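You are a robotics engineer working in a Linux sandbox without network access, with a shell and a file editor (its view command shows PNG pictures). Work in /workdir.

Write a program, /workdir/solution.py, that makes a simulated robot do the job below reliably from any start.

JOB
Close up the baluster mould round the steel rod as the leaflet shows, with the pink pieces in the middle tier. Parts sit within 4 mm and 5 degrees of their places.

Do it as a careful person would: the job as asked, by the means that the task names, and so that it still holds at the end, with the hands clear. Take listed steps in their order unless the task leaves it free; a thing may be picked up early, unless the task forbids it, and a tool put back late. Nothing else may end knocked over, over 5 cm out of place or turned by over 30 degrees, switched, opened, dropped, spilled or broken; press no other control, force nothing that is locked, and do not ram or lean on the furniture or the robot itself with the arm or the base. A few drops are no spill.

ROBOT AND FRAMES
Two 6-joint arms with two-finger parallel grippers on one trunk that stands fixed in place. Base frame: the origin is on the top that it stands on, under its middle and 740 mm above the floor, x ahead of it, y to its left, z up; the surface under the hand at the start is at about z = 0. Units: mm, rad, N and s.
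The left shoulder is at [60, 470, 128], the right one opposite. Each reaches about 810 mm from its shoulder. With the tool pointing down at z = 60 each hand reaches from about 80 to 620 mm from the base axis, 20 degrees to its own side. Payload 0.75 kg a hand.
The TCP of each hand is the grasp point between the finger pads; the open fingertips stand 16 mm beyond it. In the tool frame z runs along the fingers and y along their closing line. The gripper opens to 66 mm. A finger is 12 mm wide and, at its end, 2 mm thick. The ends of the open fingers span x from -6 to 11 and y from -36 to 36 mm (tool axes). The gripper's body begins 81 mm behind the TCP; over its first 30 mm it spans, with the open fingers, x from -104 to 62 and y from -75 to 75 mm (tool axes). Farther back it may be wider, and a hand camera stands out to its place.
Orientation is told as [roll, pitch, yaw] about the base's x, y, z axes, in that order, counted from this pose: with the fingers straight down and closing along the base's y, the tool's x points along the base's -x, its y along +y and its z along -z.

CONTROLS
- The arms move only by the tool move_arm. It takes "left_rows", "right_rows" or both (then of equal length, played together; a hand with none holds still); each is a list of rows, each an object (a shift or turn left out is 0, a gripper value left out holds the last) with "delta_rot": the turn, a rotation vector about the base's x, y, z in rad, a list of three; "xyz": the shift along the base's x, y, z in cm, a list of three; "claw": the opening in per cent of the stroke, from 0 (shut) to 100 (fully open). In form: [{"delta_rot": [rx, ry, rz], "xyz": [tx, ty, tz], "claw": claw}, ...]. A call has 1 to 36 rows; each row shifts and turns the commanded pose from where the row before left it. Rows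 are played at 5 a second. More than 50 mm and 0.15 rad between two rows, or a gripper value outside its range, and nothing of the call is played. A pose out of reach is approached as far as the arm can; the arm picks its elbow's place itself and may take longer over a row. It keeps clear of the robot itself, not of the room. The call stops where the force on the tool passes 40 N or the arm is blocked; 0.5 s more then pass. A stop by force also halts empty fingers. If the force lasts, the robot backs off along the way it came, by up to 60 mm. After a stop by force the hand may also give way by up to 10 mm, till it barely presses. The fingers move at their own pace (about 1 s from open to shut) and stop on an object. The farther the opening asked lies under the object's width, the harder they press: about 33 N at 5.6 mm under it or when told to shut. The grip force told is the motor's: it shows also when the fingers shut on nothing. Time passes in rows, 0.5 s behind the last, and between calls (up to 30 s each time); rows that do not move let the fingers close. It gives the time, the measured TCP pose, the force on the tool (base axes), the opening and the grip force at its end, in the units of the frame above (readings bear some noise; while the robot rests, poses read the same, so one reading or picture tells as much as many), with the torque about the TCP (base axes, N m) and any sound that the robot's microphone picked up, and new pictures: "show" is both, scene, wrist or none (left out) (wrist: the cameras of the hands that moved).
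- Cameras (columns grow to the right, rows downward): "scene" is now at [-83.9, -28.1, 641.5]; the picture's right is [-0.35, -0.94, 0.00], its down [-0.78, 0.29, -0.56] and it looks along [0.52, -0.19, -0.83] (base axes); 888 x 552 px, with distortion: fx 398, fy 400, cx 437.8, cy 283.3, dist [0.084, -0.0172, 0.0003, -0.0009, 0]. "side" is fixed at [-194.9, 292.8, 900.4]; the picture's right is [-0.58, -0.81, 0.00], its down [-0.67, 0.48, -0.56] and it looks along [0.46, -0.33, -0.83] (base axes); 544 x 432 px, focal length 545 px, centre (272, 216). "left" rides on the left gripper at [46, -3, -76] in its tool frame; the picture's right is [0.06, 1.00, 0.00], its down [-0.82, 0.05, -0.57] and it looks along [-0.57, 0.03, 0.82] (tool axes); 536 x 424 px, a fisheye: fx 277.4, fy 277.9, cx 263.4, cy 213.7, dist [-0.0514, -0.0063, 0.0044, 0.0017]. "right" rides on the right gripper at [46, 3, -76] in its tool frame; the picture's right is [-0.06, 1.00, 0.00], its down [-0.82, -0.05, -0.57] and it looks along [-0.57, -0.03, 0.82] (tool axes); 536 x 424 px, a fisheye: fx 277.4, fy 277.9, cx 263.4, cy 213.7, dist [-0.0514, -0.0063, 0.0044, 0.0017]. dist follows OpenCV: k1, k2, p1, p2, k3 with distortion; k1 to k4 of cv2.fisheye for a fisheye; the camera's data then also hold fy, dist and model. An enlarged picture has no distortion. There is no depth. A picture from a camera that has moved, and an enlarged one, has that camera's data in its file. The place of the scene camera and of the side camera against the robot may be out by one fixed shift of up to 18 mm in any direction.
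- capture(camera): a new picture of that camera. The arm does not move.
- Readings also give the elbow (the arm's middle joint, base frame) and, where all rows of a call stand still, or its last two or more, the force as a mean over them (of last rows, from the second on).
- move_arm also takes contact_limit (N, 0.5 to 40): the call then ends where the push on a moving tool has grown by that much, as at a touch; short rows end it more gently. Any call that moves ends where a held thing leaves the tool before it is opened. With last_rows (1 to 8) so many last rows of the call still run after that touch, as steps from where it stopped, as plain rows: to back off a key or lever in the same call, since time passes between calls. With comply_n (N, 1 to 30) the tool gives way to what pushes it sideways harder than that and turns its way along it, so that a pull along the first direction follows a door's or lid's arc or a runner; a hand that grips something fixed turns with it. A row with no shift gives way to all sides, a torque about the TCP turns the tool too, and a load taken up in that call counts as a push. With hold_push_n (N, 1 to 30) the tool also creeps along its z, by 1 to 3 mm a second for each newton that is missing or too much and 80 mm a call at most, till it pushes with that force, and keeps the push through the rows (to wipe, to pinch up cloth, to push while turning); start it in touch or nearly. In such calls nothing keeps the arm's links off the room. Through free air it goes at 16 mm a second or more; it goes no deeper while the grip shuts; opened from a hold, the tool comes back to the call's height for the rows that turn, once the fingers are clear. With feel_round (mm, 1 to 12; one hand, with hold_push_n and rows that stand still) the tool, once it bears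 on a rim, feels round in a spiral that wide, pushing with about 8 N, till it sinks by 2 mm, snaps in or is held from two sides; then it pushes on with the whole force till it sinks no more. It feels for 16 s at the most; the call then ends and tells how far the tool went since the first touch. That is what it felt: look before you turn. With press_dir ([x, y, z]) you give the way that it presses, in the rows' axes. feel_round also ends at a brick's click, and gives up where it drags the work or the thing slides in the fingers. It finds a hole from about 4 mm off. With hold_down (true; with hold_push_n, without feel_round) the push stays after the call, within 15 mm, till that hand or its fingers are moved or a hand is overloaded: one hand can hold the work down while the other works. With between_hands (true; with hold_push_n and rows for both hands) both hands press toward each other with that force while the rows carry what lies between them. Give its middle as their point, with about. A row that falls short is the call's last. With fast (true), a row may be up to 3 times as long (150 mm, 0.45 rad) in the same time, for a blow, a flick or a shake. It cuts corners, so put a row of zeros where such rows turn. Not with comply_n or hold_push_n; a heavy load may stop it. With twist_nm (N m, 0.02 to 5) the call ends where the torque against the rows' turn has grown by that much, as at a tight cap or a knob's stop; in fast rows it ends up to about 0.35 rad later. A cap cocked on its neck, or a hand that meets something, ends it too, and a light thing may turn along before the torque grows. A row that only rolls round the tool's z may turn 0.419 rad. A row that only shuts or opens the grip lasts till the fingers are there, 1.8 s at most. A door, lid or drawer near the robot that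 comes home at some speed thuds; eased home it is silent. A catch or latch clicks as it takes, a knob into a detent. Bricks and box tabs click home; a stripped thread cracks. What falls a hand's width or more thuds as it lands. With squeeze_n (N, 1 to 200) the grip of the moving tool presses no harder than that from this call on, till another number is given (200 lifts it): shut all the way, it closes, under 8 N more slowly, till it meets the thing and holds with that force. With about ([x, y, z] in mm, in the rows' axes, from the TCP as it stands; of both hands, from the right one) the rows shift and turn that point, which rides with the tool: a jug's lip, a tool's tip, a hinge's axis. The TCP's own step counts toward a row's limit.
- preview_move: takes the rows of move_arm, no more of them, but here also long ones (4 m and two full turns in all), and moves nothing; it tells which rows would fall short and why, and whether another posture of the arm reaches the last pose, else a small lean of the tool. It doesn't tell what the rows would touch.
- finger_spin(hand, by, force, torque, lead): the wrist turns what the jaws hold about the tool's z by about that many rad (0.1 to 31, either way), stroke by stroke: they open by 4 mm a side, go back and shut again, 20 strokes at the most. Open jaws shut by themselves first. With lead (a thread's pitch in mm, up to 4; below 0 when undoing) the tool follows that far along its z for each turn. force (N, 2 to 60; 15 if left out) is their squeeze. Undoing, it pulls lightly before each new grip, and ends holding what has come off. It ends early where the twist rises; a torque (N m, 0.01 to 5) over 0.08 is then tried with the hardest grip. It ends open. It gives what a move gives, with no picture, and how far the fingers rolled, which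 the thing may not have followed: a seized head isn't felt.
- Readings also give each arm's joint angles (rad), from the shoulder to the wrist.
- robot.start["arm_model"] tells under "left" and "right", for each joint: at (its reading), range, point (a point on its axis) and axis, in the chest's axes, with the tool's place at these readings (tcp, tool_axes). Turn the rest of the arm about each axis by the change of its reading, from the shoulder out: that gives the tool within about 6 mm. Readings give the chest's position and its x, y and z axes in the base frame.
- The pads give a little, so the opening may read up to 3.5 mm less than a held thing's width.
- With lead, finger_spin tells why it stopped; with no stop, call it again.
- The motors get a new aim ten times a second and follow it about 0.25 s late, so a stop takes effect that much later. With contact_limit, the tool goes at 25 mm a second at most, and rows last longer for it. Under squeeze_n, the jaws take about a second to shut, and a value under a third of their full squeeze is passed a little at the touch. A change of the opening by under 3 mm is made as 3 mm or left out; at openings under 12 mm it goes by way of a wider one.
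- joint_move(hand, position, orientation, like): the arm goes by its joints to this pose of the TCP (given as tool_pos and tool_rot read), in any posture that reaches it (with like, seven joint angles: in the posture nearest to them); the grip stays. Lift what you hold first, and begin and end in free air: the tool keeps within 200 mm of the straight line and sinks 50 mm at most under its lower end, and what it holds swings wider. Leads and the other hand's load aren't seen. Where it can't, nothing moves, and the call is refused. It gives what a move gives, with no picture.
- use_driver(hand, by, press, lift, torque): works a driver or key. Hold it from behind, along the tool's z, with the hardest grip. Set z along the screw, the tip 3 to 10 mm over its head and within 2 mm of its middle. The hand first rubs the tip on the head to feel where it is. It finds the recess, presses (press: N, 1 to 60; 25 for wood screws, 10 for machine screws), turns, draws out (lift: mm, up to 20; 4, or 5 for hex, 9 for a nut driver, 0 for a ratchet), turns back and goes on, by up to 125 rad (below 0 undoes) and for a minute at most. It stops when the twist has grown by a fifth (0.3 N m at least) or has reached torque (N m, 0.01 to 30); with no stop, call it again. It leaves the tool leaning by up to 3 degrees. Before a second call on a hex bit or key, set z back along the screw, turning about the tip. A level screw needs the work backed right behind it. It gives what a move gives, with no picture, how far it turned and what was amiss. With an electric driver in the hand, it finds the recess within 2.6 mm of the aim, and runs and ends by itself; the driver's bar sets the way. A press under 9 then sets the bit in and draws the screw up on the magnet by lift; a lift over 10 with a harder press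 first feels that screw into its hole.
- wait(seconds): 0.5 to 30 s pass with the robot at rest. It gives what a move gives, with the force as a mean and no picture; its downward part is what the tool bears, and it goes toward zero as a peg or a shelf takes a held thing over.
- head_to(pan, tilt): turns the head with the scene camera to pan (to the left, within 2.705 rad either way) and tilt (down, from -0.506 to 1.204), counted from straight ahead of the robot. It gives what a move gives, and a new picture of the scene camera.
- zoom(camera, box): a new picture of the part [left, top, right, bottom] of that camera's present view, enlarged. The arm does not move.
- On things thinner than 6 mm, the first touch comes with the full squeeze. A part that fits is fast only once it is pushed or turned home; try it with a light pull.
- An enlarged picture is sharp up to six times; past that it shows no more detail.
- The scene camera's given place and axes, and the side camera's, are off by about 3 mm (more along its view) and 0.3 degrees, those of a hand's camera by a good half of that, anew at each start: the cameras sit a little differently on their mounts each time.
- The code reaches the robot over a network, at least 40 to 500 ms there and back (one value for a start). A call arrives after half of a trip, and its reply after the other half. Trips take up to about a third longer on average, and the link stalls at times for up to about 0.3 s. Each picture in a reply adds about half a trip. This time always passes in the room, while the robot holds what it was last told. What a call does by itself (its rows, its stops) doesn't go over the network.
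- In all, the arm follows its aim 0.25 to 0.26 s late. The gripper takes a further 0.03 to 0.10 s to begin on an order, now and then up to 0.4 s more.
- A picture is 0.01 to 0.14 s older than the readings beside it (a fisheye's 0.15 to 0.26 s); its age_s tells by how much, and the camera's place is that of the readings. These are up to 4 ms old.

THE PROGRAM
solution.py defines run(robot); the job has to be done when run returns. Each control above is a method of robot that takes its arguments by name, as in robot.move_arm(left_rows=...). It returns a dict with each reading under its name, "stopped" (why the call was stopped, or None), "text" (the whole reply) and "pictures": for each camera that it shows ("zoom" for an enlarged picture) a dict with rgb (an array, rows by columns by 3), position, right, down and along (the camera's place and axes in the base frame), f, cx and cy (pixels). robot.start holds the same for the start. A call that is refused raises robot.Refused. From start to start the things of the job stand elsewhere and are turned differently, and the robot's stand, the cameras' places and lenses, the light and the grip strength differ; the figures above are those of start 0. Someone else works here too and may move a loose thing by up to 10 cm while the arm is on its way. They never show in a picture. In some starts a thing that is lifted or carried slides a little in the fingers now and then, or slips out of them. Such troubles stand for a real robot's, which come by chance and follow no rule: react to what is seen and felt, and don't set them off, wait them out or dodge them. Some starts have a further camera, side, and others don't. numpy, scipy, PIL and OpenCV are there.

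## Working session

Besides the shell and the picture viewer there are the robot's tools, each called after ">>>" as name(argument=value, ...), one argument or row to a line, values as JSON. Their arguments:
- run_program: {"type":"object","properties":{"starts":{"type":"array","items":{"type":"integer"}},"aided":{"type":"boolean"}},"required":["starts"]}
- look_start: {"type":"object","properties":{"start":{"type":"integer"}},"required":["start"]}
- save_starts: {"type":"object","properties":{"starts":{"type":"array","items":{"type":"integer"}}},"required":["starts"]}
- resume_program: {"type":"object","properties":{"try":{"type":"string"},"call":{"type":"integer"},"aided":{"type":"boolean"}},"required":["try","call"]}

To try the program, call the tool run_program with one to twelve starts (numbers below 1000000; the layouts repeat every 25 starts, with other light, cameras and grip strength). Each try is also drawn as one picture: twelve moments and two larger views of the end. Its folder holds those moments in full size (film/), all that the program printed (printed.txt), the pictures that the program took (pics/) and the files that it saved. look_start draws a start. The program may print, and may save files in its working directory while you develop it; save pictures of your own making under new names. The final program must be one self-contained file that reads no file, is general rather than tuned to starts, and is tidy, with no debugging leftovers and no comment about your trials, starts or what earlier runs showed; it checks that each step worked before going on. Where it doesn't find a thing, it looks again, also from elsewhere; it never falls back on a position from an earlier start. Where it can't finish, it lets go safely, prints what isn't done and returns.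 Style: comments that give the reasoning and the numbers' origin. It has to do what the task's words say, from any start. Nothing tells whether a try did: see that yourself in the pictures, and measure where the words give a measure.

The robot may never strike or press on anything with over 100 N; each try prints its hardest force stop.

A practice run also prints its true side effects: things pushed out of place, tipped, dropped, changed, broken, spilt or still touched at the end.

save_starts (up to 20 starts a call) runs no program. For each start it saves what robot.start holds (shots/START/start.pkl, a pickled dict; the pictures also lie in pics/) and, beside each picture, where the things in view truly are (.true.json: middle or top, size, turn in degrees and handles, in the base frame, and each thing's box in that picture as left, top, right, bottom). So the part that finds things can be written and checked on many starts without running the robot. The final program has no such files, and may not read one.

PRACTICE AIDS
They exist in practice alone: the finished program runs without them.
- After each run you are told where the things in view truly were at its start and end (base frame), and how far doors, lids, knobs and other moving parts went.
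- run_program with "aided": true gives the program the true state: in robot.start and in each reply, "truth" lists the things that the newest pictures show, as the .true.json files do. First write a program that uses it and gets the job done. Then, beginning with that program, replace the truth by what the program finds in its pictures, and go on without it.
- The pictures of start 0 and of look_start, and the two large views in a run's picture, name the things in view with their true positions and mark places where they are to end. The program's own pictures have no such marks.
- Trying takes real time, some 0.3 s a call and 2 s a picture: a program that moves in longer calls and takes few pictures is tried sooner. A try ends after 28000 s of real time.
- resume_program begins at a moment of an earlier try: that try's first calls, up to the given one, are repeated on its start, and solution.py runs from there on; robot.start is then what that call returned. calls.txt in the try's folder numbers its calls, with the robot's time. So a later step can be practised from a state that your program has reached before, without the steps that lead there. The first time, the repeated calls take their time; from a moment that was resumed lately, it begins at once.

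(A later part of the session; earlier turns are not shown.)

```bash
cd /workdir && cp -r dev dev_039 && sed -n 700,1270p solution.py
```

```text
class Chain:
    """An arm's kinematics: waist, shoulder, elbow and a wrist whose three axes meet. Sizes from robot.start.

    All angles are zero with the arm straight up; the wrist is kept bent the way it is at the start.
    """

    def __init__(self, start, side):
        model = start["arm_model"][side]
        chest = pose(start["chest position"], np.array(start["chest axes"]).T)
        live = np.linalg.norm(model["axis"], axis=1) > 0.5  # the third of the seven joints is a dummy
        _, self.shoulder, elbow, _, wrist, _ = apply(chest, np.array(model["point"])[live])
        tool = chest @ pose(model["tcp"], Rotation.from_matrix(np.array(model["tool_axes"]).T).as_matrix())
        self.upper, self.fore, self.hand = norm(elbow - self.shoulder), norm(wrist - elbow), norm(tool[:3, 3] - wrist)
        zero = (self.inverse(tool) - np.array(model["at"])[live]) * [0, 1, 1, 0, 1, 0]
        self.limits = np.array(model["range"])[live] + zero[:, None]

    def links(self, q):
        """The elbow's and the wrist's places."""
        out = np.array([np.cos(q[0]), np.sin(q[0]), 0])
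        elbow = self.shoulder + self.upper * (out * np.sin(q[1]) + UP * np.cos(q[1]))
        return elbow, elbow + self.fore * (out * np.sin(q[1] + q[2]) + UP * np.cos(q[1] + q[2]))

    def forward(self, q):
        R = (Rotation.from_euler("ZY", (q[0], q[1] + q[2])) * Rotation.from_euler("ZYZ", q[3:])).as_matrix()
        return pose(self.links(q)[1] + self.hand * R[:, 2], R)

    def inverse(self, T, near=np.zeros(6)):
        """Joint angles for a pose, within half a turn of `near`. Too far a pose gives the stretched arm."""
        to_wrist = T[:3, 3] - self.hand * T[:3, 2] - self.shoulder
        cosine = (to_wrist @ to_wrist - self.upper ** 2 - self.fore ** 2) / (2 * self.upper * self.fore)
        bend = np.arccos(np.clip(cosine, -1, 1))
        lean = (np.arctan2(radius_of(to_wrist), to_wrist[2])
                - np.arctan2(self.fore * np.sin(bend), self.upper + self.fore * np.cos(bend)))
        heading = np.arctan2(to_wrist[1], to_wrist[0])
        W = Rotation.from_euler("ZY", (heading, lean + bend)).as_matrix().T @ T[:3, :3]
        wrist = np.arctan2(W[1, 2], W[0, 2]), np.arccos(np.clip(W[2, 2], -1, 1)), np.arctan2(W[2, 1], -W[2, 0])
        return near + wrap(np.r_[heading, lean, bend, wrist] - near)

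    def swaying(self, q, point):
        """Joint steps that shift a point of the tool frame by 1 mm along x and y, with little turn or lift.

        Shoulder and elbow are left out: their friction swallows small steps.
        """
        nimble = np.eye(6)[[0, 3, 4, 5]]
        here, *there = (self.forward(q + 1e-4 * step) @ pose(point) for step in [0, *nimble])
        motion = np.array([between(here, T) for T in there]).T / 1e-4 * np.array([1, 1, 0.15, 20, 20, 60])[:, None]
        return np.linalg.pinv(motion)[:, :2].T @ nimble

    def slack(self, q):
        """How far (rad) a posture is from a joint's stop, a straight elbow or wrist, or the wrist over the waist.

        Near the last three, small steps of the tool take large steps of the joints.
        """
        over_waist = radius_of(self.links(q)[1] - self.shoulder) / 200 - 0.4
        stops = min((q - self.limits[:, 0]).min(), (self.limits[:, 1] - q).min())
        return min(stops, q[2] - 0.25, q[4] - 0.15, over_waist)


class Setback(Exception):
    """Something went wrong that a fresh look and another try may mend."""


def claw(gap):
    return float(np.clip(gap / 0.66, 0, 100))


def rows_through(poses):
    steps = [between(a, b) for a, b in zip(poses, poses[1:])]
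    return [{"xyz": (step[:3] / 10).tolist(), "delta_rot": step[3:].tolist()} for step in steps]


def sag(q):
    """What shoulder and elbow must be led by (rad) to bear the arm's weight; a fit to commands and readings."""
    upper, fore = np.sin(q[1]), np.sin(q[1] + q[2])
    return np.array([0, -14 * upper - 9 * fore, -8 * fore, 0, 0, 0]) * 1e-3


class Friction:
    """How far each joint trails its command beyond its sag: `middle` plus or minus `half`, by the way it last slid.

    Both drift with posture and load, so a small Kalman filter per joint follows them.
    """

    HALF = np.array([2.5, 15, 6, 1.5, 2, 1]) * 1e-3  # rad, from slow steps to and fro
    NOISE = np.array([1.5, 2, 2.2, 3, 2.5, 3.5]) * 1e-3

    def __init__(self):
        self.state = np.c_[np.zeros(6), self.HALF]
        self.doubt = np.array([np.diag([0.008, 0.35 * h]) ** 2 for h in self.HALF])

    def lead(self, way):
        return self.state[:, 0] + way * self.state[:, 1]

    def unsettle(self, middle, half=0.0):
        self.doubt[:, 0, 0] += np.square(middle)
        self.doubt[:, 1, 1] += np.square(half * self.HALF)

    def learn(self, way, lag, travel):
        self.unsettle(0.0008 + 0.02 * np.minimum(travel, 0.3), 0.04 + 0.5 * np.minimum(travel, 0.3))
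        for j in np.flatnonzero(way):
            h = np.array([1.0, way[j]])
            gain = self.doubt[j] @ h / (h @ self.doubt[j] @ h + self.NOISE[j] ** 2)
            self.state[j] += gain * np.clip(lag[j] - h @ self.state[j], -0.025, 0.025)  # more is an obstacle
            self.doubt[j] -= np.outer(gain, h @ self.doubt[j])
        self.state[:, 1] = np.clip(self.state[:, 1], 0.2 * self.HALF, 2.2 * self.HALF)


class Arm:
    """One arm. `read` is the tool's pose by the motors, `true` the same corrected by the last pictures."""

    def __init__(self, robot, side):
        self.robot, self.side = robot, side
        self.chain = Chain(robot.start, side)
        self.friction = Friction()
        self.load = None  # the part in the fingers
        self.held, self.width = np.eye(4), 0  # its pose in the tool frame, and the opening when it was gripped
        self.error = np.zeros(6)
        self.note(robot.start)
        self.command = self.chain.forward(self.q + sag(self.q))
        self.grey = table_grey(robot.start["pictures"][side])

    def note(self, reply):
        turn = Rotation.from_euler("xyz", reply[self.side + "_tool_rot"]).as_matrix()
        self.read = pose(reply[self.side + "_tool_pos"], turn @ FINGERS_DOWN)
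        self.q = self.chain.inverse(self.read)
        self.opening = reply[self.side + "_opening"]
        self.reply = reply

    @property
    def true(self):
        return self.corrected(self.read)

    def corrected(self, read):
        return nudged(read, self.error, read[:3, 3])

    def to_read(self, true):
        return nudged(true, -self.error, true[:3, 3])

    def is_at(self, true):
        self.error = between(self.read, true)

    def play(self, commands, gap=None):
        """Send the commanded joint angles as rows; a step too long for one row is split."""
        poses = [self.command]
        for goal in map(self.chain.forward, commands):
            last, step = poses[-1], between(poses[-1], goal)
            count = int(max(norm(step[:3]) / 48, norm(step[3:]) / 0.145)) + 1
            poses += [blend(last, goal, (k + 1) / count) for k in range(count)]
        for at in range(0, len(poses) - 1, 36):
            rows = rows_through(poses[at:at + 37])
            if gap is not None:
                rows[0]["claw"] = claw(gap)
            self.send(rows, poses[at + len(rows)])

    def can_follow(self, postures):
        """Ask the robot, which also knows where the arm would meet its own body."""
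        legs = zip([self.q] + postures, postures)
        path = np.concatenate([np.linspace(a, b, 36 // len(postures) + 1)[1:] for a, b in legs])
        rows = rows_through([self.command] + [self.chain.forward(q) for q in path])
        try:
            return "fall short" not in self.robot.preview_move(**{self.side + "_rows": rows})["text"]
        except self.robot.Refused:  # over two full turns in all
            return False

    def send(self, rows, command, **options):
        """One call, whose rows end at `command`. A stop, a row out of reach or a lost part ends what was planned."""
        reply = self.robot.move_arm(**{self.side + "_rows": rows}, **options)
        self.note(reply)
        self.command = command
        short = "out of reach" in reply["text"]
        if reply["stopped"] or short:  # the robot then counts on from where the arm is
            self.command = self.read if reply["stopped"] else self.chain.forward(self.led(self.q, 0))
        if self.load:
            self.load.T = self.true @ self.held
            if self.opening < 0.7 * self.width:
                self.load = None
                raise Setback("it left the fingers")
        if reply["stopped"] or short:
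            raise Setback(reply["stopped"] or f"the {self.side} arm can't reach there")
        return reply

    def led(self, q, way):
        return q + sag(q) + self.friction.lead(way)

    def follow(self, path, gap=None, learn=True):
        """Go through the joint angles of `path`, leading each joint by its sag and friction."""
        began, last, way, commands = self.q, self.q, np.zeros(6), []
        for q in path:
            moving = abs(q - last) > 0.0005
            way = np.where(moving, np.sign(q - last), way)
            last = np.where(moving, q, last)
            commands.append(self.led(q, way))
        peak = commands[-1]
        # A joint left at the edge of its friction band creeps on; nearer the middle it stays put.
        self.play(commands + [peak, peak, self.led(path[-1], 0.3 * way)], gap)
        if learn:
            self.friction.learn(way, peak - sag(self.q) - self.q, abs(self.q - began))

    def joints(self, true, near=np.zeros(6)):
        return self.chain.inverse(self.to_read(true), near)

    def line(self, true, pace):
        """Joint angles along the straight way to a pose, `pace` mm a row."""
        start, path = self.true, [self.q]
        step = between(start, true)
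        count = int(max(norm(step[:3]), 250 * norm(step[3:])) / pace) + 1
        for k in range(count):
            path.append(self.joints(blend(start, true, (k + 1) / count), path[-1]))
        if min(map(self.chain.slack, path[1:])) < min(self.chain.slack(self.q), 0) - 0.02:
            raise Setback(f"the {self.side} arm can't reach there")
        return path[1:]

    def sweep(self, postures, gap=None):
        """Go by the joints through `postures`: 28 mm or 0.13 rad a row, with a pause that keeps each corner."""
        path = [self.q]
        for q in postures:
            step = between(self.chain.forward(path[-1]), self.chain.forward(q))
            count = int(max(norm(step[:3]) / 28, abs(q - path[-1]).max() / 0.13, abs(q - path[-1])[0] / 0.07)) + 1
            path += list(np.linspace(path[-1], q, count + 1)[1:]) + [q]
        self.follow(path[1:], gap)
        if abs(self.q - postures[-1]).max() > 0.15:
            raise Setback(f"the {self.side} arm fell short of its goal")

    def miss(self, true, point=(0, 0, 16)):
        """How far a point of the tool frame (mm) and the tool's turn (degrees) are from a pose."""
        return norm(apply(true, point) - apply(self.true, point)), np.degrees(norm(between(self.true, true)[3:]))

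    def move(self, true, within=2.0, pace=20, point=(0, 0, 16), tries=3):
        """Go straight to a pose, and correct till the readings have `point` that near its goal."""
        for _ in range(tries):
            self.follow(self.line(true, pace))
            shift, turn = self.miss(true, point)
            if shift > 25:  # friction leaves 15 mm at the most
                raise Setback(f"something holds the {self.side} arm back")
            # Friction reads as up to 11 N upward; with more, the hand stands on something and mustn't press on.
            if (shift < within and turn < 0.3 + 0.3 * within) or self.reply[self.side + "_ft_force"][2] > 13:
                return

    def wriggle(self, true, sway, point):
        """Go to a pose while `point` circles twice, up to `sway` mm wide. At 1.6 s a circle the arm keeps up."""
        share = np.arange(1, 19) / 18
        angle = 4.5 * np.pi * share
        circle = sway * np.minimum(1, 5 * np.minimum(share, 1 - share)) * np.array([np.cos(angle), np.sin(angle)])
        path = self.q + np.minimum(1, 1.8 * share)[:, None] * (self.joints(true, self.q) - self.q)
        self.follow(path + circle.T @ self.chain.swaying(self.q, point), learn=False)

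    def grip(self, gap):
        self.send([{"claw": claw(gap)}, {}], self.command)

    def take(self, plan):
        """Shut the fingers on a part. The opening tells whether they have it as planned."""
        self.grip(0)
        shut = self.opening
        if not plan.way.width[0] < shut < plan.way.width[1]:
            self.grip(plan.way.gap)
            raise Setback(f"the fingers shut to {shut} mm on the {plan.part.name}")
        self.load, self.held, self.width = plan.part, inv(self.true) @ plan.part.T, shut
        aside = (self.held @ plan.grasp)[1, 3]  # the pads centre it, to within the 1.5 mm that their camera is off
        self.held[1, 3] -= aside - np.clip(aside, -1.5, 1.5)
        self.friction.unsettle(0.004)

    def let_go(self, wider=9):
        """First the spring is taken out of the joints, so that the hand doesn't jump."""
        self.play([self.led(self.q, 0)] * 2)
        self.load = None
        self.grip(self.opening + wider)
        self.friction.unsettle(0.004)

    def sink(self):
        """Straight down till the load touches something: the last resort before letting go."""
        with suppress(Setback):
            drop = -self.load.bottom - 10
            path = [shifted(self.command, UP * z) for z in np.linspace(0, drop, 31)]
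            self.send(rows_through(path), path[-1], contact_limit=12)

    def draw_back(self):
        self.move(self.true @ pose((0, 0, -50)), 8, pace=6, tries=1)

    def bodies(self, hand=None, opening=None):
        """The hand at this pose and its forearm, as things that hide others."""
        if hand is None:
            hand, opening = self.true, self.opening
        elbow, wrist = self.chain.links(self.joints(hand))
        turn = Rotation.align_vectors([elbow - wrist], [UP])[0].as_matrix()
        return [(Hand(opening), hand), (Forearm, pose(wrist, turn))]

    def view(self, picture):
        return View(picture, self.true @ inv(self.read), self.grey)

    def look(self):
        return self.view(self.send([{}], self.command, show="wrist")["pictures"][self.side])


# ----------------------------------------------------------------------------- planning
class Part:
    def __init__(self, name, shape, T):
        self.name, self.shape, self.T = name, shape, T

    @property
    def middle(self):
        return apply(self.T, self.shape.middle)

    @property
    def bottom(self):
        return apply(self.T, self.shape.points)[:, 2].min()


def bodies(parts):
    return [(part.shape, part.T) for part in parts]


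class Room:
    """What an arm must keep off: the table, the robot's own stands and a box round each part."""

    # The camera's pole with its foot, and each arm's foot plate and turret, measured on pictures.
    STANDS = [((-50, -50, 0), (50, 50, 70)), ((-60, -25, 0), (25, 25, 700))] + [
        ((60 - r, y - r, 0), (60 + r, y + r, top)) for y in (-470, 470) for r, top in ((100, 20), (75, 180))]

    def __init__(self, parts):
        boxes = [(np.eye(4), low, high) for low, high in self.STANDS]
        boxes += [(part.T, low, high) for part in parts for low, high in part.shape.boxes]
        self.frames = np.array([inv(T @ pose(np.add(low, high) / 2)) for T, low, high in boxes])
        self.halves = np.array([np.subtract(high, low) / 2 for _, low, high in boxes])

    def gaps(self, points):
        """Each point's distance from the nearest box; below zero inside one."""
        local = points @ self.frames[:, :3, :3].transpose(0, 2, 1) + self.frames[:, None, :3, 3]
        beyond = abs(local) - self.halves[:, None]
        return (np.linalg.norm(beyond.clip(0), axis=-1) + beyond.max(-1).clip(None, 0)).min(0)

    def clearance(self, arm, q, points):
        """The least room round the forearm (40 mm thick each way) and these points of the tool frame."""
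        placed = apply(arm.corrected(arm.chain.forward(q)), points)
        forearm = np.linspace(*arm.chain.links(q), 12)
        return min(self.gaps(placed).min(), placed[:, 2].min(), self.gaps(forearm).min() - 40)


BODY = Hand(0).body_points()


def hand_points(opening, shape=None, held=None):
    """Points on the hand, and on a part that it holds, in the tool frame."""
    load = [apply(held, box_points(low, high, 14)) for low, high in shape.boxes] if shape else []
    return np.concatenate([Hand(opening).finger_points(), BODY, *load])


def route(arm, start, goal, room, points, margin=28.0):
    """Postures that lead to `goal` as low as keeps `margin` of room: the readings may be 20 mm out on the way.

    The hand rises at both ends to one level, and is drawn in there as far as the arm's reach or the room asks.
    """
    def least(a, b):
        count = int(abs(b - a).max() / 0.04) + 2
        return min(room.clearance(arm, q, points) for q in np.linspace(a, b, count))

    @cache
    def via(end, level, tuck):
        """The raised posture at one end, and the room to spare on the way up. An end may itself be in a tight spot."""
        q = (start, goal)[end]
        T, inward = arm.chain.forward(q), -np.array([np.cos(q[0]), np.sin(q[0]), 0])
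        up = arm.chain.inverse(shifted(T, UP * max(level - T[2, 3], 0) + inward * tuck), q)
        if arm.chain.slack(up) < min(0.02, arm.chain.slack(q) - 0.01):
            return up, -np.inf
        return up, least(q, up) - min(margin, room.clearance(arm, q, points) - 2)

    lowest = min(arm.chain.forward(q)[2, 3] for q in (start, goal))
    tucks = (0, 50, 110, 180, -60)
    options = [(level, a, b) for level in np.arange(lowest, 420, 25) for a in tucks for b in tucks]
    best = (-0.5 * margin, None)
    for level, a, b in sorted(options, key=lambda option: option[0] + 0.4 * (abs(option[1]) + abs(option[2]))):
        vias, spares = zip(via(0, level, a), via(1, level, b))
        if min(spares) > best[0] + 1:
            spare = min(*spares, least(*vias) - margin)
            if spare >= 0:
                return [*vias, goal]
            best = max(best, (spare - 1, [*vias, goal]), key=first)
    if best[1] is None:
        raise Setback(f"the {arm.side} arm finds no clear way")
    return best[1]


def leaning(tips, lean, camera_up):
    """A grasp that closes along y with the fingertips at `tips`, the hand leaning toward +x by `lean` degrees."""
    R = rot([0, np.radians(lean), 0]) @ FINGERS_DOWN
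    if (lean >= 0) != camera_up:
        R = R @ rot(UP * np.pi)
    return pose(np.array(tips) - 16 * R[:, 2], R)


def turns(count):
    return [flat(0, 0, 0, 2 * np.pi * k / count) for k in range(count)]


def end_over_end(shape):
    """The half turn about y that swaps a part's top and foot."""
    return nudged(STILL, np.array([0, 0, 0, 0, np.pi, 0]), shape.middle)


def resting(shape, roll=0, pitch=0):
    """A part rolled about x, then pitched about y (degrees), lying on the table with its middle over the origin."""
    part = Part("", shape, pose(rotation=Rotation.from_euler("xy", (roll, pitch), degrees=True).as_matrix()))
    return shifted(part.T, -np.r_[part.middle[:2], part.bottom])


# How a kind of part is taken and put. grasps: (tool pose in the part's frame, cost). gap: the opening on the way
# in. width: what the opening reads in a good grip, the part's width less the pads' give. alike: turns that leave
# the part looking the same. lift: how far it goes straight up when picked. If it is only shifted, it is let go at
# the pose `rest` and comes to lie at `lands`.
Handling = namedtuple("Handling", "grasps gap width alike lift rest lands", defaults=(None, None))


def half_handling():
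    """A half is taken at one end, between its parting face and its back: no other flat faces fit the fingers.

    The tips go to the middle of what the cavity leaves of the parting face, 6 mm below the spigot.
    """
    grasps = [(leaning((side * (41 - lean / 40), 22, 36), side * lean, up), abs(lean - 28) / 20 + 0.8 * (not up))
              for side in (1, -1) for lean in (4, 12, 20, 28, 36, 44) for up in (True, False)]
    return Handling(grasps, 60, (40, 47), [STILL, end_over_end(WHITE)], 45, resting(WHITE))


def lug_handling(shape):
    """A frame or the plate is taken across a lug; the tips stay 4 mm above the table."""
    grasps = [(leaning((69, 0, 4), lean, up), abs(lean - 25) / 30 + 0.2 * (not up))
              for lean in (0, 8, 16, 24, 32, 40) for up in (True, False)]
    return Handling(grasps, 42, (17, 23), turns(2), 40, resting(shape))


def spout_handling():
    """The spout is taken across its cone, with the pads past the middle."""
    grasps = [(leaning((-lean / 8, 0, 20), lean, up), abs(lean - 25) / 30 + 0.5 * (not up))
              for lean in (10, 20, 30, 40) for up in (True, False)]
    return Handling(grasps, 66, (45, 53), turns(12), 40, resting(SPOUT))


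def rod_handling():
    """The rod is taken low down and from the side, so that its top passes the hand's body and camera."""
    grasps = [(leaning((-3, 0, height), lean, False), abs(lean - 40) / 20 + (height - 70) / 30)
              for lean in (30, 35, 40, 45, 50) for height in (70, 80, 90)]
    # These are steep enough to take it off the table, wherever it has room beside it.
    grasps += [(leaning((-3, 0, height), lean, up), 3 + lean / 30 + abs(height - 95) / 50)
               for lean in (50, 58, 66) for height in (70, 95, 120, 145, 165) for up in (True, False)]
    return Handling(grasps, 34, (3.5, 9), turns(24) + [end_over_end(ROD) @ turn for turn in turns(24)], 62,
                    resting(ROD, 0, 90))


HANDLING = {WHITE: half_handling(), PINK: half_handling(), FRAME: lug_handling(FRAME), PLATE: lug_handling(PLATE),
            SPOUT: spout_handling(), ROD: rod_handling()}


def turning(shape, rolls, tips, **changes):
    """For a part that has fallen by one of these `rolls`: a hand that leans 45 degrees can give it a quarter turn."""
    grasps = [(inv(resting(shape, roll)) @ leaning(tips, lean, up), abs(lean - 45) / 20 + 0.3 * (not up))
              for roll in rolls for lean in (5, 21, 29, 37, 45, 53, 61) for up in (True, False)]
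    return HANDLING[shape]._replace(grasps=grasps, **changes)


# The usual grasps also take a half that stands on its end, and a rod or spout that lies on its side. So a half on
# its face or back is stood on its end, held between top and foot; a spout on its rim is laid on its cone, which
# tapers by 6 degrees. The plate on its top is raised on a lug to 15 degrees past upright, and tips over.
TURNING = {shape: turning(shape, (90, -90), (30, 0, 24), gap=66, width=(46, 53), rest=resting(shape, 0, -90))
           for shape in (WHITE, PINK)}
TURNING[SPOUT] = turning(SPOUT, (180,), (-4, 0, 12), rest=resting(SPOUT, 180, -96))
TURNING[PLATE] = turning(PLATE, (180,), (69, 0, 6), rest=pose((70, 0, 0)) @ resting(PLATE, 180, -105),
                         lands=resting(PLATE))
STANDOFF = 75  # mm back along the fingers, where the hand first looks at a part


# Which arm takes which part how. A `cost` of 1 is a mild drawback, such as a lean 20 degrees off the best one.
# `start` is the part's pose as the grasp counts it, and `turn` takes the frame of `seat` to that count. `entry` is
# where the part arrives, as a shift in the seat's frame. `step` is the leaflet's step that this does, or None if
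# the part is only shifted on the table.
Plan = namedtuple("Plan", "cost arm part way grasp start seat turn entry step")


def strain(arm, poses):
    """The cost of holding the hand at these poses, which follow one another, and the first posture."""
    postures = [arm.joints(poses[0])]
    for T in poses[1:]:
        postures.append(arm.joints(T, postures[-1]))
    slack = min(map(arm.chain.slack, postures))
    return (np.inf if slack < 0.06 else 6 * max(0.3 - slack, 0)), postures


def crowding(room, arm, q, opening, target=None):
    """The cost of having little room round the fingers and the hand's body.

    Guided by its camera the hand comes within 2 mm at the fingers and 6 mm at its body; three times that is ample.
    """
    hand = arm.corrected(arm.chain.forward(q))
    fingers = apply(hand, Hand(opening).finger_points())
    dip = -fingers[:, 2].min()
    if dip > 6.5:  # a tip's corner may touch the table: the soft arm rides up on it
        return np.inf
    fingers = room.gaps(fingers).min()
    body = room.clearance(arm, q, BODY)
    if target is not None:
        body = min(body, Room([target]).gaps(apply(hand, BODY)).min())
    if fingers < 0.5 or body < 6:
        return np.inf
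    return max(5 - fingers, 0) / 2.5 + max(10 - fingers, 0) / 20 + max(20 - body, 0) / 8 + 2 * max(dip - 4, 0)


def blindness(eye, arm, shape, T, hand):
    """The share of a part that the hand and its forearm hide from the scene camera."""
    points = apply(T, shape.filling[::len(shape.filling) // 61])
    return 1 - unhidden(points, eye, arm.bodies(hand, 25)).mean()


def entries(step):
    """Where a part may arrive, 30 mm or more clear of the stack, as shifts in its seat's frame."""
    if step is None:
        return [(0, 0, 45)]
    if step.shape in (WHITE, PINK):  # from behind, since its cavity is open toward the rod
        return [(x, 48, 38) for x in (0, -45, 45)]
    return [(0, 0, 58)] if step.shape is ROD else [(0, 0, max(232 - step.height, 44))]  # the rod ends at 200


def arriving(T, seat, entry):
    return shifted(T, rot(UP * yaw_of(seat)) @ entry)


def from_above(way, T, grasp):
    """The turns of a part at T with which this grasp points the fingers down, give or take 70 degrees."""
    return [turn for turn in way.alike if (T @ turn @ grasp)[2, 2] < -0.34]


def ways_to_put(arm, shape, way, grasp, seat, step, room, eye):
    """For one grasp: (cost, the turn of the seat, the entry, the posture there)."""
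    for turn in from_above(way, seat, grasp):
        hand = seat @ turn @ grasp
        for entry in entries(step):
            cost, postures = strain(arm, [hand @ pose((0, 0, -50)), hand, arriving(hand, seat, entry)])
            if cost < np.inf:
                cost += crowding(room, arm, postures[1], np.mean(way.width) + 4) + 0.5 * abs(postures[1][3])
            if cost < np.inf:
                yield cost + 3 * blindness(eye, arm, shape, seat, hand) + abs(entry[0]) / 300, turn, entry, postures[-1]


def ways_to_take(arm, part, way, grasp, room, eye):
    """For one grasp: (cost, the part, its pose turned as the grasp counts it, the posture there)."""
    for turn in from_above(way, part.T, grasp):
        hand = part.T @ turn @ grasp
        cost, postures = strain(arm, [hand @ pose((0, 0, -STANDOFF)), hand, shifted(hand, UP * way.lift)])
        if cost < np.inf:
            cost += crowding(room, arm, postures[1], way.gap, part) + 0.3 * abs(postures[1][3])
        if cost < np.inf:
            cost += max(25 - room.clearance(arm, postures[0], hand_points(way.gap)), 0) / 5
            yield cost + blindness(eye, arm, part.shape, part.T, hand), part, part.T @ turn, postures[1]


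def plans(arms, parts, way, seat, step, things, eye, mates=()):
    """Every way to bring one of these like parts to the seat. A finger may brush its `mates` there."""
    whole = Room([thing for thing in things if thing not in mates])
    rooms = [Room([thing for thing in things if thing is not part]) for part in parts]
    found = []
    for arm in arms:
        for grasp, grasp_cost in way.grasps:
            takes = [take for part, room in zip(parts, rooms)
                     for take in ways_to_take(arm, part, way, grasp, room, eye)]
            puts = list(ways_to_put(arm, parts[0].shape, way, grasp, seat, step, whole, eye)) if takes else []
            for take_cost, part, start, q in takes if puts else ():
                costs = [put[0] + 0.25 * abs(put[3] - q).max() for put in puts]
                _, turn, entry, _ = puts[np.argmin(costs)]
                cost = grasp_cost + take_cost + min(costs)
                found.append(Plan(cost, arm, part, way, grasp, start, seat, turn, entry, step))
    return found


# ----------------------------------------------------------------------------- the job
# The leaflet's steps: the part, the height of its foot, its turn against the base, and how deep it goes into its fit.
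```

```bash
cd /workdir && sed -n 1270,1640p solution.py
```

```text
# The leaflet's steps: the part, the height of its foot, its turn against the base, and how deep it goes into its fit.
Step = namedtuple("Step", "name shape height turn depth")
STEPS = [Step("rod", ROD, 10, 0, 20),
         Step("far half of tier 1", WHITE, 30, 0, 7), Step("near half of tier 1", WHITE, 30, np.pi, 7),
         Step("lower frame", FRAME, 72, 0, 8),
         Step("far half of tier 2", PINK, 80, 0, 7), Step("near half of tier 2", PINK, 80, np.pi, 7),
         Step("upper frame", FRAME, 122, 0, 8),
         Step("far half of tier 3", WHITE, 130, 0, 7), Step("near half of tier 3", WHITE, 130, np.pi, 7),
         Step("top plate", PLATE, 172, 0, 8), Step("spout", SPOUT, 181.5, 0, 10)]
NAMES = {HOLDER: "rod holder", WHITE: "white half", PINK: "pink half", FRAME: "frame", PLATE: "top plate",
         SPOUT: "spout"}
# How a part can lie, upright first: roll and pitch, and the turn on the table after which it looks the same.
HALF_LIES = [(0, 0, 360), (90, 0, 180), (-90, 0, 180), (0, 90, 360)]
LIES = {WHITE: HALF_LIES, PINK: HALF_LIES, FRAME: [(0, 0, 180)], PLATE: [(0, 0, 180), (180, 0, 180)],
        SPOUT: [(0, 0, 1), (180, 0, 1), (0, 84, 360)], ROD: [(0, 90, 180)], BASE: [(0, 0, 180)], HOLDER: [(0, 0, 90)]}
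ROUND = (ROD, SPOUT)
OVER_ROD = (FRAME, PLATE, SPOUT)
PARKED = np.array([0, -0.15, 1.57, 0, 1.72, 0])  # drawn in, fingers down, outside the scene camera's view of the parts
# A tier's second half goes in tipped back on the rear edge of its foot, which leaves room for a finger between it
# and its mate. At 12 degrees its shoulder just meets the rim. Let go, it rocks forward into its place.
TIPPED = nudged(STILL, np.array([0, -0.8, 0, -np.radians(12), 0, 0]), np.array([0, 38.4, 0]))


def poise(step):
    return TIPPED if step.turn else STILL


def on_table(point, margin):
    return -margin < point[0] < 720 + margin and abs(point[1]) < 720 + margin


def stances(shape, upset):
    """The poses in which a part is sought: only upright ones, unless something may have fallen."""
    return [flat(0, 0, 0, np.radians(angle)) @ (resting(shape, roll, pitch) if roll or pitch else STILL)
            for roll, pitch, period in LIES[shape][:None if upset else 1]
            for angle in range(0, period, 3 if shape is ROD else 10)]


def rests(T, view, others):
    """Poses of a fallen rod that a view shows on the same line as T: flat, or propped up on another thing."""
    core, angles = lattice((-2.5, -2.5, 0), (2.5, 2.5, 190), 5), np.radians(np.arange(0, 50, 0.7))
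    a, b = view.on_level(view.project(apply(T, np.outer((0, 190), UP))), 4)
    level = Rotation.align_vectors([b - a], [T[:3, 2]])[0].as_matrix() @ T[:3, :3]
    for turn in (STILL, end_over_end(ROD)):
        lying = pose((a + b) / 2 - level @ ROD.middle, level) @ turn
        axis = np.cross(lying[:3, 2], view.eye - lying[:3, 3])
        for start in (lying @ pose(UP * along) for along in range(-64, 65, 5)):
            raised = [nudged(start, np.r_[0, 0, 0, angle * axis / norm(axis)], start[:3, 3]) for angle in angles]
            points = np.concatenate([apply(R, core) for R in raised])
            inside = np.any([shape.solid(apply(inv(place), points)) for shape, place in others], 0)
            free = list(~inside.reshape(len(raised), -1).any(1))
            yield from (R @ turn for R, here, below in zip(raised, free, [False] + free) if here and not below)


def leeway(part, shift, tilt, turn):
    """`spread` for a part: a round one shows no turn while it stands upright, so none is sought."""
    return spread(shift, (tilt, tilt, 0.01 if part.shape in ROUND and abs(part.T[2, 2]) > 0.9 else turn))


def slop(part):
    """How far a part may be from where it was measured or seated. Only the rod can lean in a seat."""
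    return leeway(part, (1, 1, 0.3), 1.5 if part.shape is ROD else 0.3, 1)


def corners(shape):
    """The points at a part's foot that have to go into its fit."""
    if shape in ROUND:
        return np.zeros((1, 3))
    return lattice((-46, 0 if shape in (WHITE, PINK) else -40, 0), (46, 40, 0), 999)


def misfit(shape, T, seat):
    """How far a part's corners are from their places: the most sideways, the lowest and the highest above them."""
    off = apply(T, corners(shape)) - apply(seat, corners(shape))
    return radius_of(off).max(), off[:, 2].min(), off[:, 2].max()


def share_of_limits(part, seat):
    """How much of the job's 4 mm and 5 degrees a part in its seat uses up; 1 is all."""
    turn = np.degrees(wrap(yaw_of(part.T) - yaw_of(seat), np.pi)) * (part.shape not in ROUND)
    return max(radius_of(part.middle - apply(seat, part.shape.middle)) / 4, abs(turn) / 5)


def needed(shape, support):
    """The support that bears a part out. Grey on grey, the rod may show only one of its two sides."""
    return 0.4 if shape is ROD else support


def doubt(held, before):
    """What a slide in the hand costs a fit: the rim of the rod's hole looks like its foot, one side like the other."""
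    slide = apply(held @ inv(before), 10 * UP) - 10 * UP
    return 0.002 * norm(slide) + 0.04 * max(abs(slide[1]) - 2.5, 0)


def merit_of(fits):
    weights = np.sqrt([fit.count for fit in fits])
    return weights @ [fit.support for fit in fits] / max(1 + weights.sum(), 12)


class Job:
    def __init__(self, robot):
        self.head = Head(robot)
        self.arms = [Arm(robot, "left"), Arm(robot, "right")]
        self.others, self.loose, self.stack = [], [], []
        self.plan = None
        self.mishaps = (Setback, robot.Refused)

    @property
    def things(self):
        return self.others + self.loose + self.stack

    @property
    def steps_left(self):
        return STEPS[max(len(self.stack) - 1, 0):]

    def besides(self, part):
        return [thing for thing in self.things if thing is not part]

    def seat(self, step):
        return self.stack[0].T @ flat(0, 0, step.height, step.turn)

    # ------------------------------------------------------------------------- finding
    def find(self, view, shape, count, upset=False, sigma=spread((6, 6, 0.6), (0.3, 0.3, 6)), within=on_table):
        """Up to `count` parts of a kind that aren't known yet, each borne out by an enlarged picture."""
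        def apart(T, poses):
            return all(norm(apply(T, shape.middle) - apply(other, shape.middle)) > 45 for other in poses)

        # A fallen part looks much alike from several sides, so more guesses are tried, and a better fit is asked.
        tries, angle, enough = (count + 29, 0.3, 0.8) if upset else (count + 7, 0.6, 0.7)
        known, hidden = [thing.T for thing in self.things if thing.shape is shape], bodies(self.things)
        sure, fits, tried = [], [], []
        for _, T in sightings(view, shape, stances(shape, upset), within, [(shape, T) for T in known]):
            if not apart(T, known + sure + [old for old in tried if norm(between(T, old)[3:]) < angle]):
                continue
            tried.append(T)
            close = self.head.close((shape, T))
            fit = search(close, shape, T, sigma, hidden)[0]
            if upset and 0.3 < fit.support < enough:  # it may lean on another thing
                askew = search(close, shape, fit.T, spread(4, 5), hidden)[0]
                fit = askew if askew.good(max(fit.support + 0.1, 0.75)) else fit
            fits.append(fit)
            sure += [fit.T] * int(fit.good(enough))
            if len(sure) == count or len(tried) == tries:
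                break
        found = []
        for fit in sorted(fits, key=lambda fit: -fit.support):
            if fit.good(needed(shape, 0.62)) and apart(fit.T, known + found):
                found.append(fit.T)
        return found[:count]

    def outlooks(self):
        """Wide pictures: the usual one, then with the head turned to either side and toward the robot's own foot."""
        pan, tilt = self.head.home
        for angles in ((pan, tilt), (pan + 0.5, tilt), (pan - 0.5, tilt), (pan, 1.2)):
            yield self.head.wide(angles)

    def survey(self):
        """Find the base, which is screwed down level and so tells the scene camera's error, then all the rest."""
        for arm in self.arms:  # up first: the hands start only a little above the rod
            arm.sweep([arm.q + [0, -0.2, 0.08, 0, 0.1, 0], np.r_[arm.q[0], PARKED[1:]], PARKED])
        for view in self.outlooks():
            found = self.find(view, BASE, 1, sigma=spread(10, (1, 1, 6)))
            if found:
                break
        else:
            raise Setback("the base isn't found")
        T = found[0]
        self.head.settle(flat(T[0, 3], T[1, 3], 0, yaw_of(T)) @ inv(T))
        self.stack.append(Part("base", BASE, flat(T[0, 3], T[1, 3], 0, wrap(yaw_of(T), np.pi) % -np.pi)))
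        leans = [flat(0, 0, 0, np.radians(angle)) @ pose(rotation=rot([-0.47, 0, 0])) for angle in range(-120, -59, 5)]
        self.others += [Part("leaflet", LEAFLET, T) for _, T in sightings(self.head.last, LEAFLET, leans, on_table)[:1]]
        self.take_stock(False)

    def missing(self, shape):
        needed = 1 if shape is HOLDER else sum(step.shape is shape for step in self.steps_left)
        return max(needed - sum(thing.shape is shape for thing in self.others + self.loose), 0)

    def close_up(self, part):
        """An enlarged picture of a part, and what may hide it there."""
        self.head.face(part)
        hidden = bodies(self.besides(part)) + [body for arm in self.arms for body in arm.bodies()]
        return self.head.close((part.shape, part.T)), hidden

    def is_held(self, part):
        return any(part is arm.load for arm in self.arms)

    def still_there(self, part):
        """Whether an enlarged picture bears out a part's pose, or shows too little of it to tell."""
        if self.is_held(part):
            return True
        view, hidden = self.close_up(part)
        fit = polish(view, part.shape, part.T, slop(part), hidden)
        return fit.good(needed(part.shape, 0.55)) or fit.count < 60

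    def trace(self, part):
        """A part let go or lost above the table may be home, or askew in its seat. If not, it is sought anew."""
        step = self.steps_left[0]
        if part.shape is step.shape:
            part.T = self.seat(step)
            view, hidden = self.close_up(part)
            home = polish(view, part.shape, part.T, slop(part), hidden)
            askew = search(view, part.shape, part.T, leeway(part, 4, 4, 4), hidden)[0]
            if home.good(max(askew.support - 0.04, 0.62)):
                part.T = home.T
                return self.seated(part)
            if askew.good(0.7):
                part.T = askew.T
                return
        self.loose.remove(part)

    def seated(self, part):
        self.loose.remove(part)
        self.stack.append(part)

    def fallen_rod(self, view):
        """The rod on the table, if this wide picture shows it."""
        def in_the_open(point, margin):  # the foot of the base, of the leaflet or of the wall would pass for a rod
            return on_table(point, margin) and point[0] < back + margin and room.gaps(point[None])[0] > 10 - margin

        room, hidden, found = Room(self.things), bodies(self.things), []
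        back = 50 + min([thing.T[0, 3] for thing in self.others if thing.shape is LEAFLET], default=620)
        for T in self.find(view, ROD, 6, True, within=in_the_open):
            # A rod fits much better where it is than a length further on, whereas a streak in the table runs on.
            close = self.head.close((ROD, T @ pose(UP * -100)), (ROD, T @ pose(UP * 100)))
            beyond = max(polish(close, ROD, T @ pose(UP * z), spread(1, 0.7), hidden).support for z in (-195, 195))
            close = self.head.close((ROD, T @ pose(UP * -40)), (ROD, T @ pose(UP * 40)))
            fits = [polish(close, ROD, R, spread(1.5, 0.7), hidden) for R in rests(T, close, hidden)]
            found += [(fit.support * min(fit.count / 200, 1) ** 0.3 - beyond, fit.T) for fit in fits]
        worth, T = max(found, key=first, default=(0, None))
        return [Part("rod", ROD, T)] if worth > 0.3 else []

    def find_rod(self, upset):
        """The rod stands in its holder, 6 mm up, unless that is seen empty and the rod is found on the table."""
        rods = [Part("rod", ROD, thing.T @ pose((0, 0, 6))) for thing in self.others if thing.shape is HOLDER]
        if upset and not any(map(self.still_there, rods)):
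            return next(filter(None, map(self.fallen_rod, self.outlooks())), rods)
        return rods

    def take_stock(self, upset):
        """With the arms parked: keep the things that are still in their places, and look for the rest."""
        astray = [part for part in self.loose if part.bottom > 9 and not self.is_held(part)]
        self.others = [thing for thing in self.others if thing.shape is LEAFLET or self.still_there(thing)]
        self.loose = [part for part in self.loose if part in astray or self.still_there(part)]
        while len(self.stack) > 1 and not self.still_there(self.stack[-1]):
            astray.insert(0, self.stack.pop())
            self.loose.append(astray[0])
        for part in astray:
            self.trace(part)
        top, step = self.stack[-1], STEPS[len(self.stack) - 2]
        if top in astray and top.shape not in (WHITE, PINK) and share_of_limits(top, self.seat(step)) > 0.8:
            self.loose.append(self.stack.pop())  # it has dropped into its seat untrued, and is fitted anew
        for view in self.outlooks():
            for shape, name in NAMES.items():
                if self.missing(shape):
                    found = [Part(name, shape, T) for T in self.find(view, shape, self.missing(shape), upset)]
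                    (self.others if shape is HOLDER else self.loose).extend(found)
            if not any(map(self.missing, NAMES)):
                break
        if self.missing(ROD):
            self.loose += self.find_rod(upset)

    # ------------------------------------------------------------------------- measuring
    def settle(self, arm, wrist, scene, free, marks, of_part=STILL, of_hand=STILL):
        """Fit some parts and the hand to both cameras at once, after a first move of the first part and the hand.

        `free` maps each part to its leeway. The scene camera sees these parts in the room; the hand's camera sees
        them, and the `marks`, from the hand. Returns the merit, the first part's own merit, the poses and the hand.
        """
        part = next(iter(free))
        hand, view = of_hand @ arm.true, wrist.moved(of_hand)
        poses = {thing: of_part @ thing.T if thing is part else thing.T for thing in self.things}
        sights = []
        for thing in [*free, *marks]:
            around = [(other.shape, T) for other, T in poses.items() if other is not thing]
            signs = [int(thing is other) for other in free]
            sights.append((view, thing.shape, poses[thing], around + [(Hand(arm.opening, ()), hand)], signs + [-1]))
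            if thing in free:
                sights.append((scene, thing.shape, poses[thing], around + arm.bodies(hand, arm.opening), signs + [0]))
        sigma = np.concatenate([*free.values(), spread(3, 1)])  # the hand's error changes that much on a short move
        moves, fits = refine(sights, apply(poses[part], part.shape.middle), sigma)
        found = {thing: move @ poses[thing] for thing, move in zip(free, moves)}
        return merit_of(fits), merit_of(fits[:2]), found, moves[-1] @ hand

    def hand_moves(self, arm, wrist, mark, sigma):
        """Moves of the hand that would explain where its camera sees a mark."""
        hidden = bodies(self.besides(mark)) + [(Hand(arm.opening, ()), arm.true)]
        return [mark.T @ inv(fit.T) for fit in search(wrist, mark.shape, mark.T, sigma, hidden, arm.true[:3, 3])]

    def sight_loose(self, arm, part, rough, play=None, marks=None, guesses=(STILL,)):
        """Measure a part that isn't held, and the hand against it and its neighbours.

        After a long way (`rough`) the hand may be 20 mm and 6 degrees from its reading, so it is first searched for.
        """
        wrist, scene = arm.look(), self.head.close((part.shape, part.T))
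        if marks is None:
            marks = [thing for thing in self.besides(part) if thing.shape not in (ROD, LEAFLET)]
            marks = sorted(marks, key=lambda thing: norm(thing.middle - part.middle))[:2]
        fallen = part.shape is ROD and abs(part.T[2, 2]) < 0.9
        if play is None and part.shape is ROD:
            play = spread(2, 1) if fallen else leeway(part, 0.5, 0.7, 1)
        elif play is None:
            play = leeway(part, (1, 1, 0.3), 0.1, 1)
        free = {part: play}
        best = max((self.settle(arm, wrist, scene, free, marks, guess) for guess in guesses), key=first)
        if rough or best[1] < 0.75:
            hidden = bodies(self.besides(part)) + arm.bodies()
            moved = search(scene, part.shape, part.T, 3 * play, hidden)[0].T @ inv(part.T)
            moves = [STILL]
            for mark in [part, *marks[:1]]:
                moves += self.hand_moves(arm, wrist, mark, spread(9, 2.5) if rough else spread(4, 1.2))[:2]
            for move in moves:
                best = max(best, self.settle(arm, wrist, scene, free, marks, moved, move),
                           self.settle(arm, wrist, scene, free, marks, STILL, move), key=first)
            if fallen and rough:  # one camera alone hardly tells how steeply it is propped
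                views = scene, wrist.moved(best[3] @ inv(arm.true))
                T = max(rests(part.T, scene, bodies(self.besides(part))),
                        key=lambda T: sum(polish(view, ROD, T, play, hidden).support for view in views))
                trial = self.settle(arm, wrist, scene, free, marks, T @ inv(part.T), best[3] @ inv(arm.true))
                best = max(best, trial, key=first)
        _, merit, found, hand = best
        if merit < needed(part.shape, 0.58):
            raise Setback(f"the {part.name} isn't where it should be")
        part.T = found[part]
        arm.is_at(hand)

    def slides(self, arm, wrist, rough):
        """The likeliest poses of the held part in the hand, by the hand's camera alone.

        Between the pads a part can slide along the tool's x and z and turn about its y, but hardly otherwise.
        The rod can also run a long way down through them, which only its two ends show.
        """
        def worth(fit):
            return fit.support - doubt(fit.T, arm.held)

        part, view, play = arm.load, wrist.moved(inv(arm.true)), spread((5, 1, 5), (2, 7, 2))
        hidden = [] if rough else [(shape, inv(arm.true) @ T) for shape, T in bodies(self.besides(part))]
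        hidden.append((Hand(arm.opening, ()), STILL))
        runs = -np.sign(part.T[2, 2]) * np.arange(0, 81 if part.shape is ROD else 1, 16)
        fits = [max(search(view, part.shape, arm.held @ pose(UP * run), play, hidden, 10 * UP), key=worth)
                for run in runs]
        fits.sort(key=worth, reverse=True)
        return [fit.T for fit in fits[:2] if worth(fit) > worth(fits[0]) - 0.05]

    def sight_held(self, arm, rough, near=(), marks=()):
        """Measure the part in the fingers, in the room and in the hand, together with the `near` parts of the stack."""
        def worth(trial):
            merit, _, found, hand = trial
            return merit - doubt(inv(hand) @ found[part], arm.held)

        wrist, part, shape = arm.look(), arm.load, arm.load.shape
        scene = self.head.close(*bodies([part] if rough else [part, *near]))
        free = {part: leeway(part, 3, 3, 3), **{thing: leeway(thing, (0.7, 0.7, 0.2), 0.3, 0.6) for thing in near}}
        best = self.settle(arm, wrist, scene, free, marks)
        if rough or shape is ROD or min(best[:2]) < 0.75:
            slides = self.slides(arm, wrist, rough)
            sigma = spread(7, 2) if rough else spread(2.5, 0.8)
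            hidden = bodies(self.besides(part)) + arm.bodies()
            by_marks = [self.hand_moves(arm, wrist, mark, sigma)[0] for mark in [*near, *marks][:1]]
            far = abs(between(arm.held, slides[0]) / spread(2, 2)).max() > 1
            for T in [arm.true @ slid for slid in slides] + [part.T] * int(far):
                for move in [STILL, search(scene, shape, T, sigma, hidden)[0].T @ inv(T), *by_marks]:
                    trial = self.settle(arm, wrist, scene, free, marks, move @ T @ inv(part.T), move)
                    best = max(best, trial, key=worth)
        _, merit, found, hand = best
        if merit < needed(shape, 0.5):
            raise Setback(f"the {part.name} isn't seen in the fingers")
        for thing, T in found.items():
            thing.T = T
        arm.held = inv(hand) @ part.T
        arm.is_at(hand)
```

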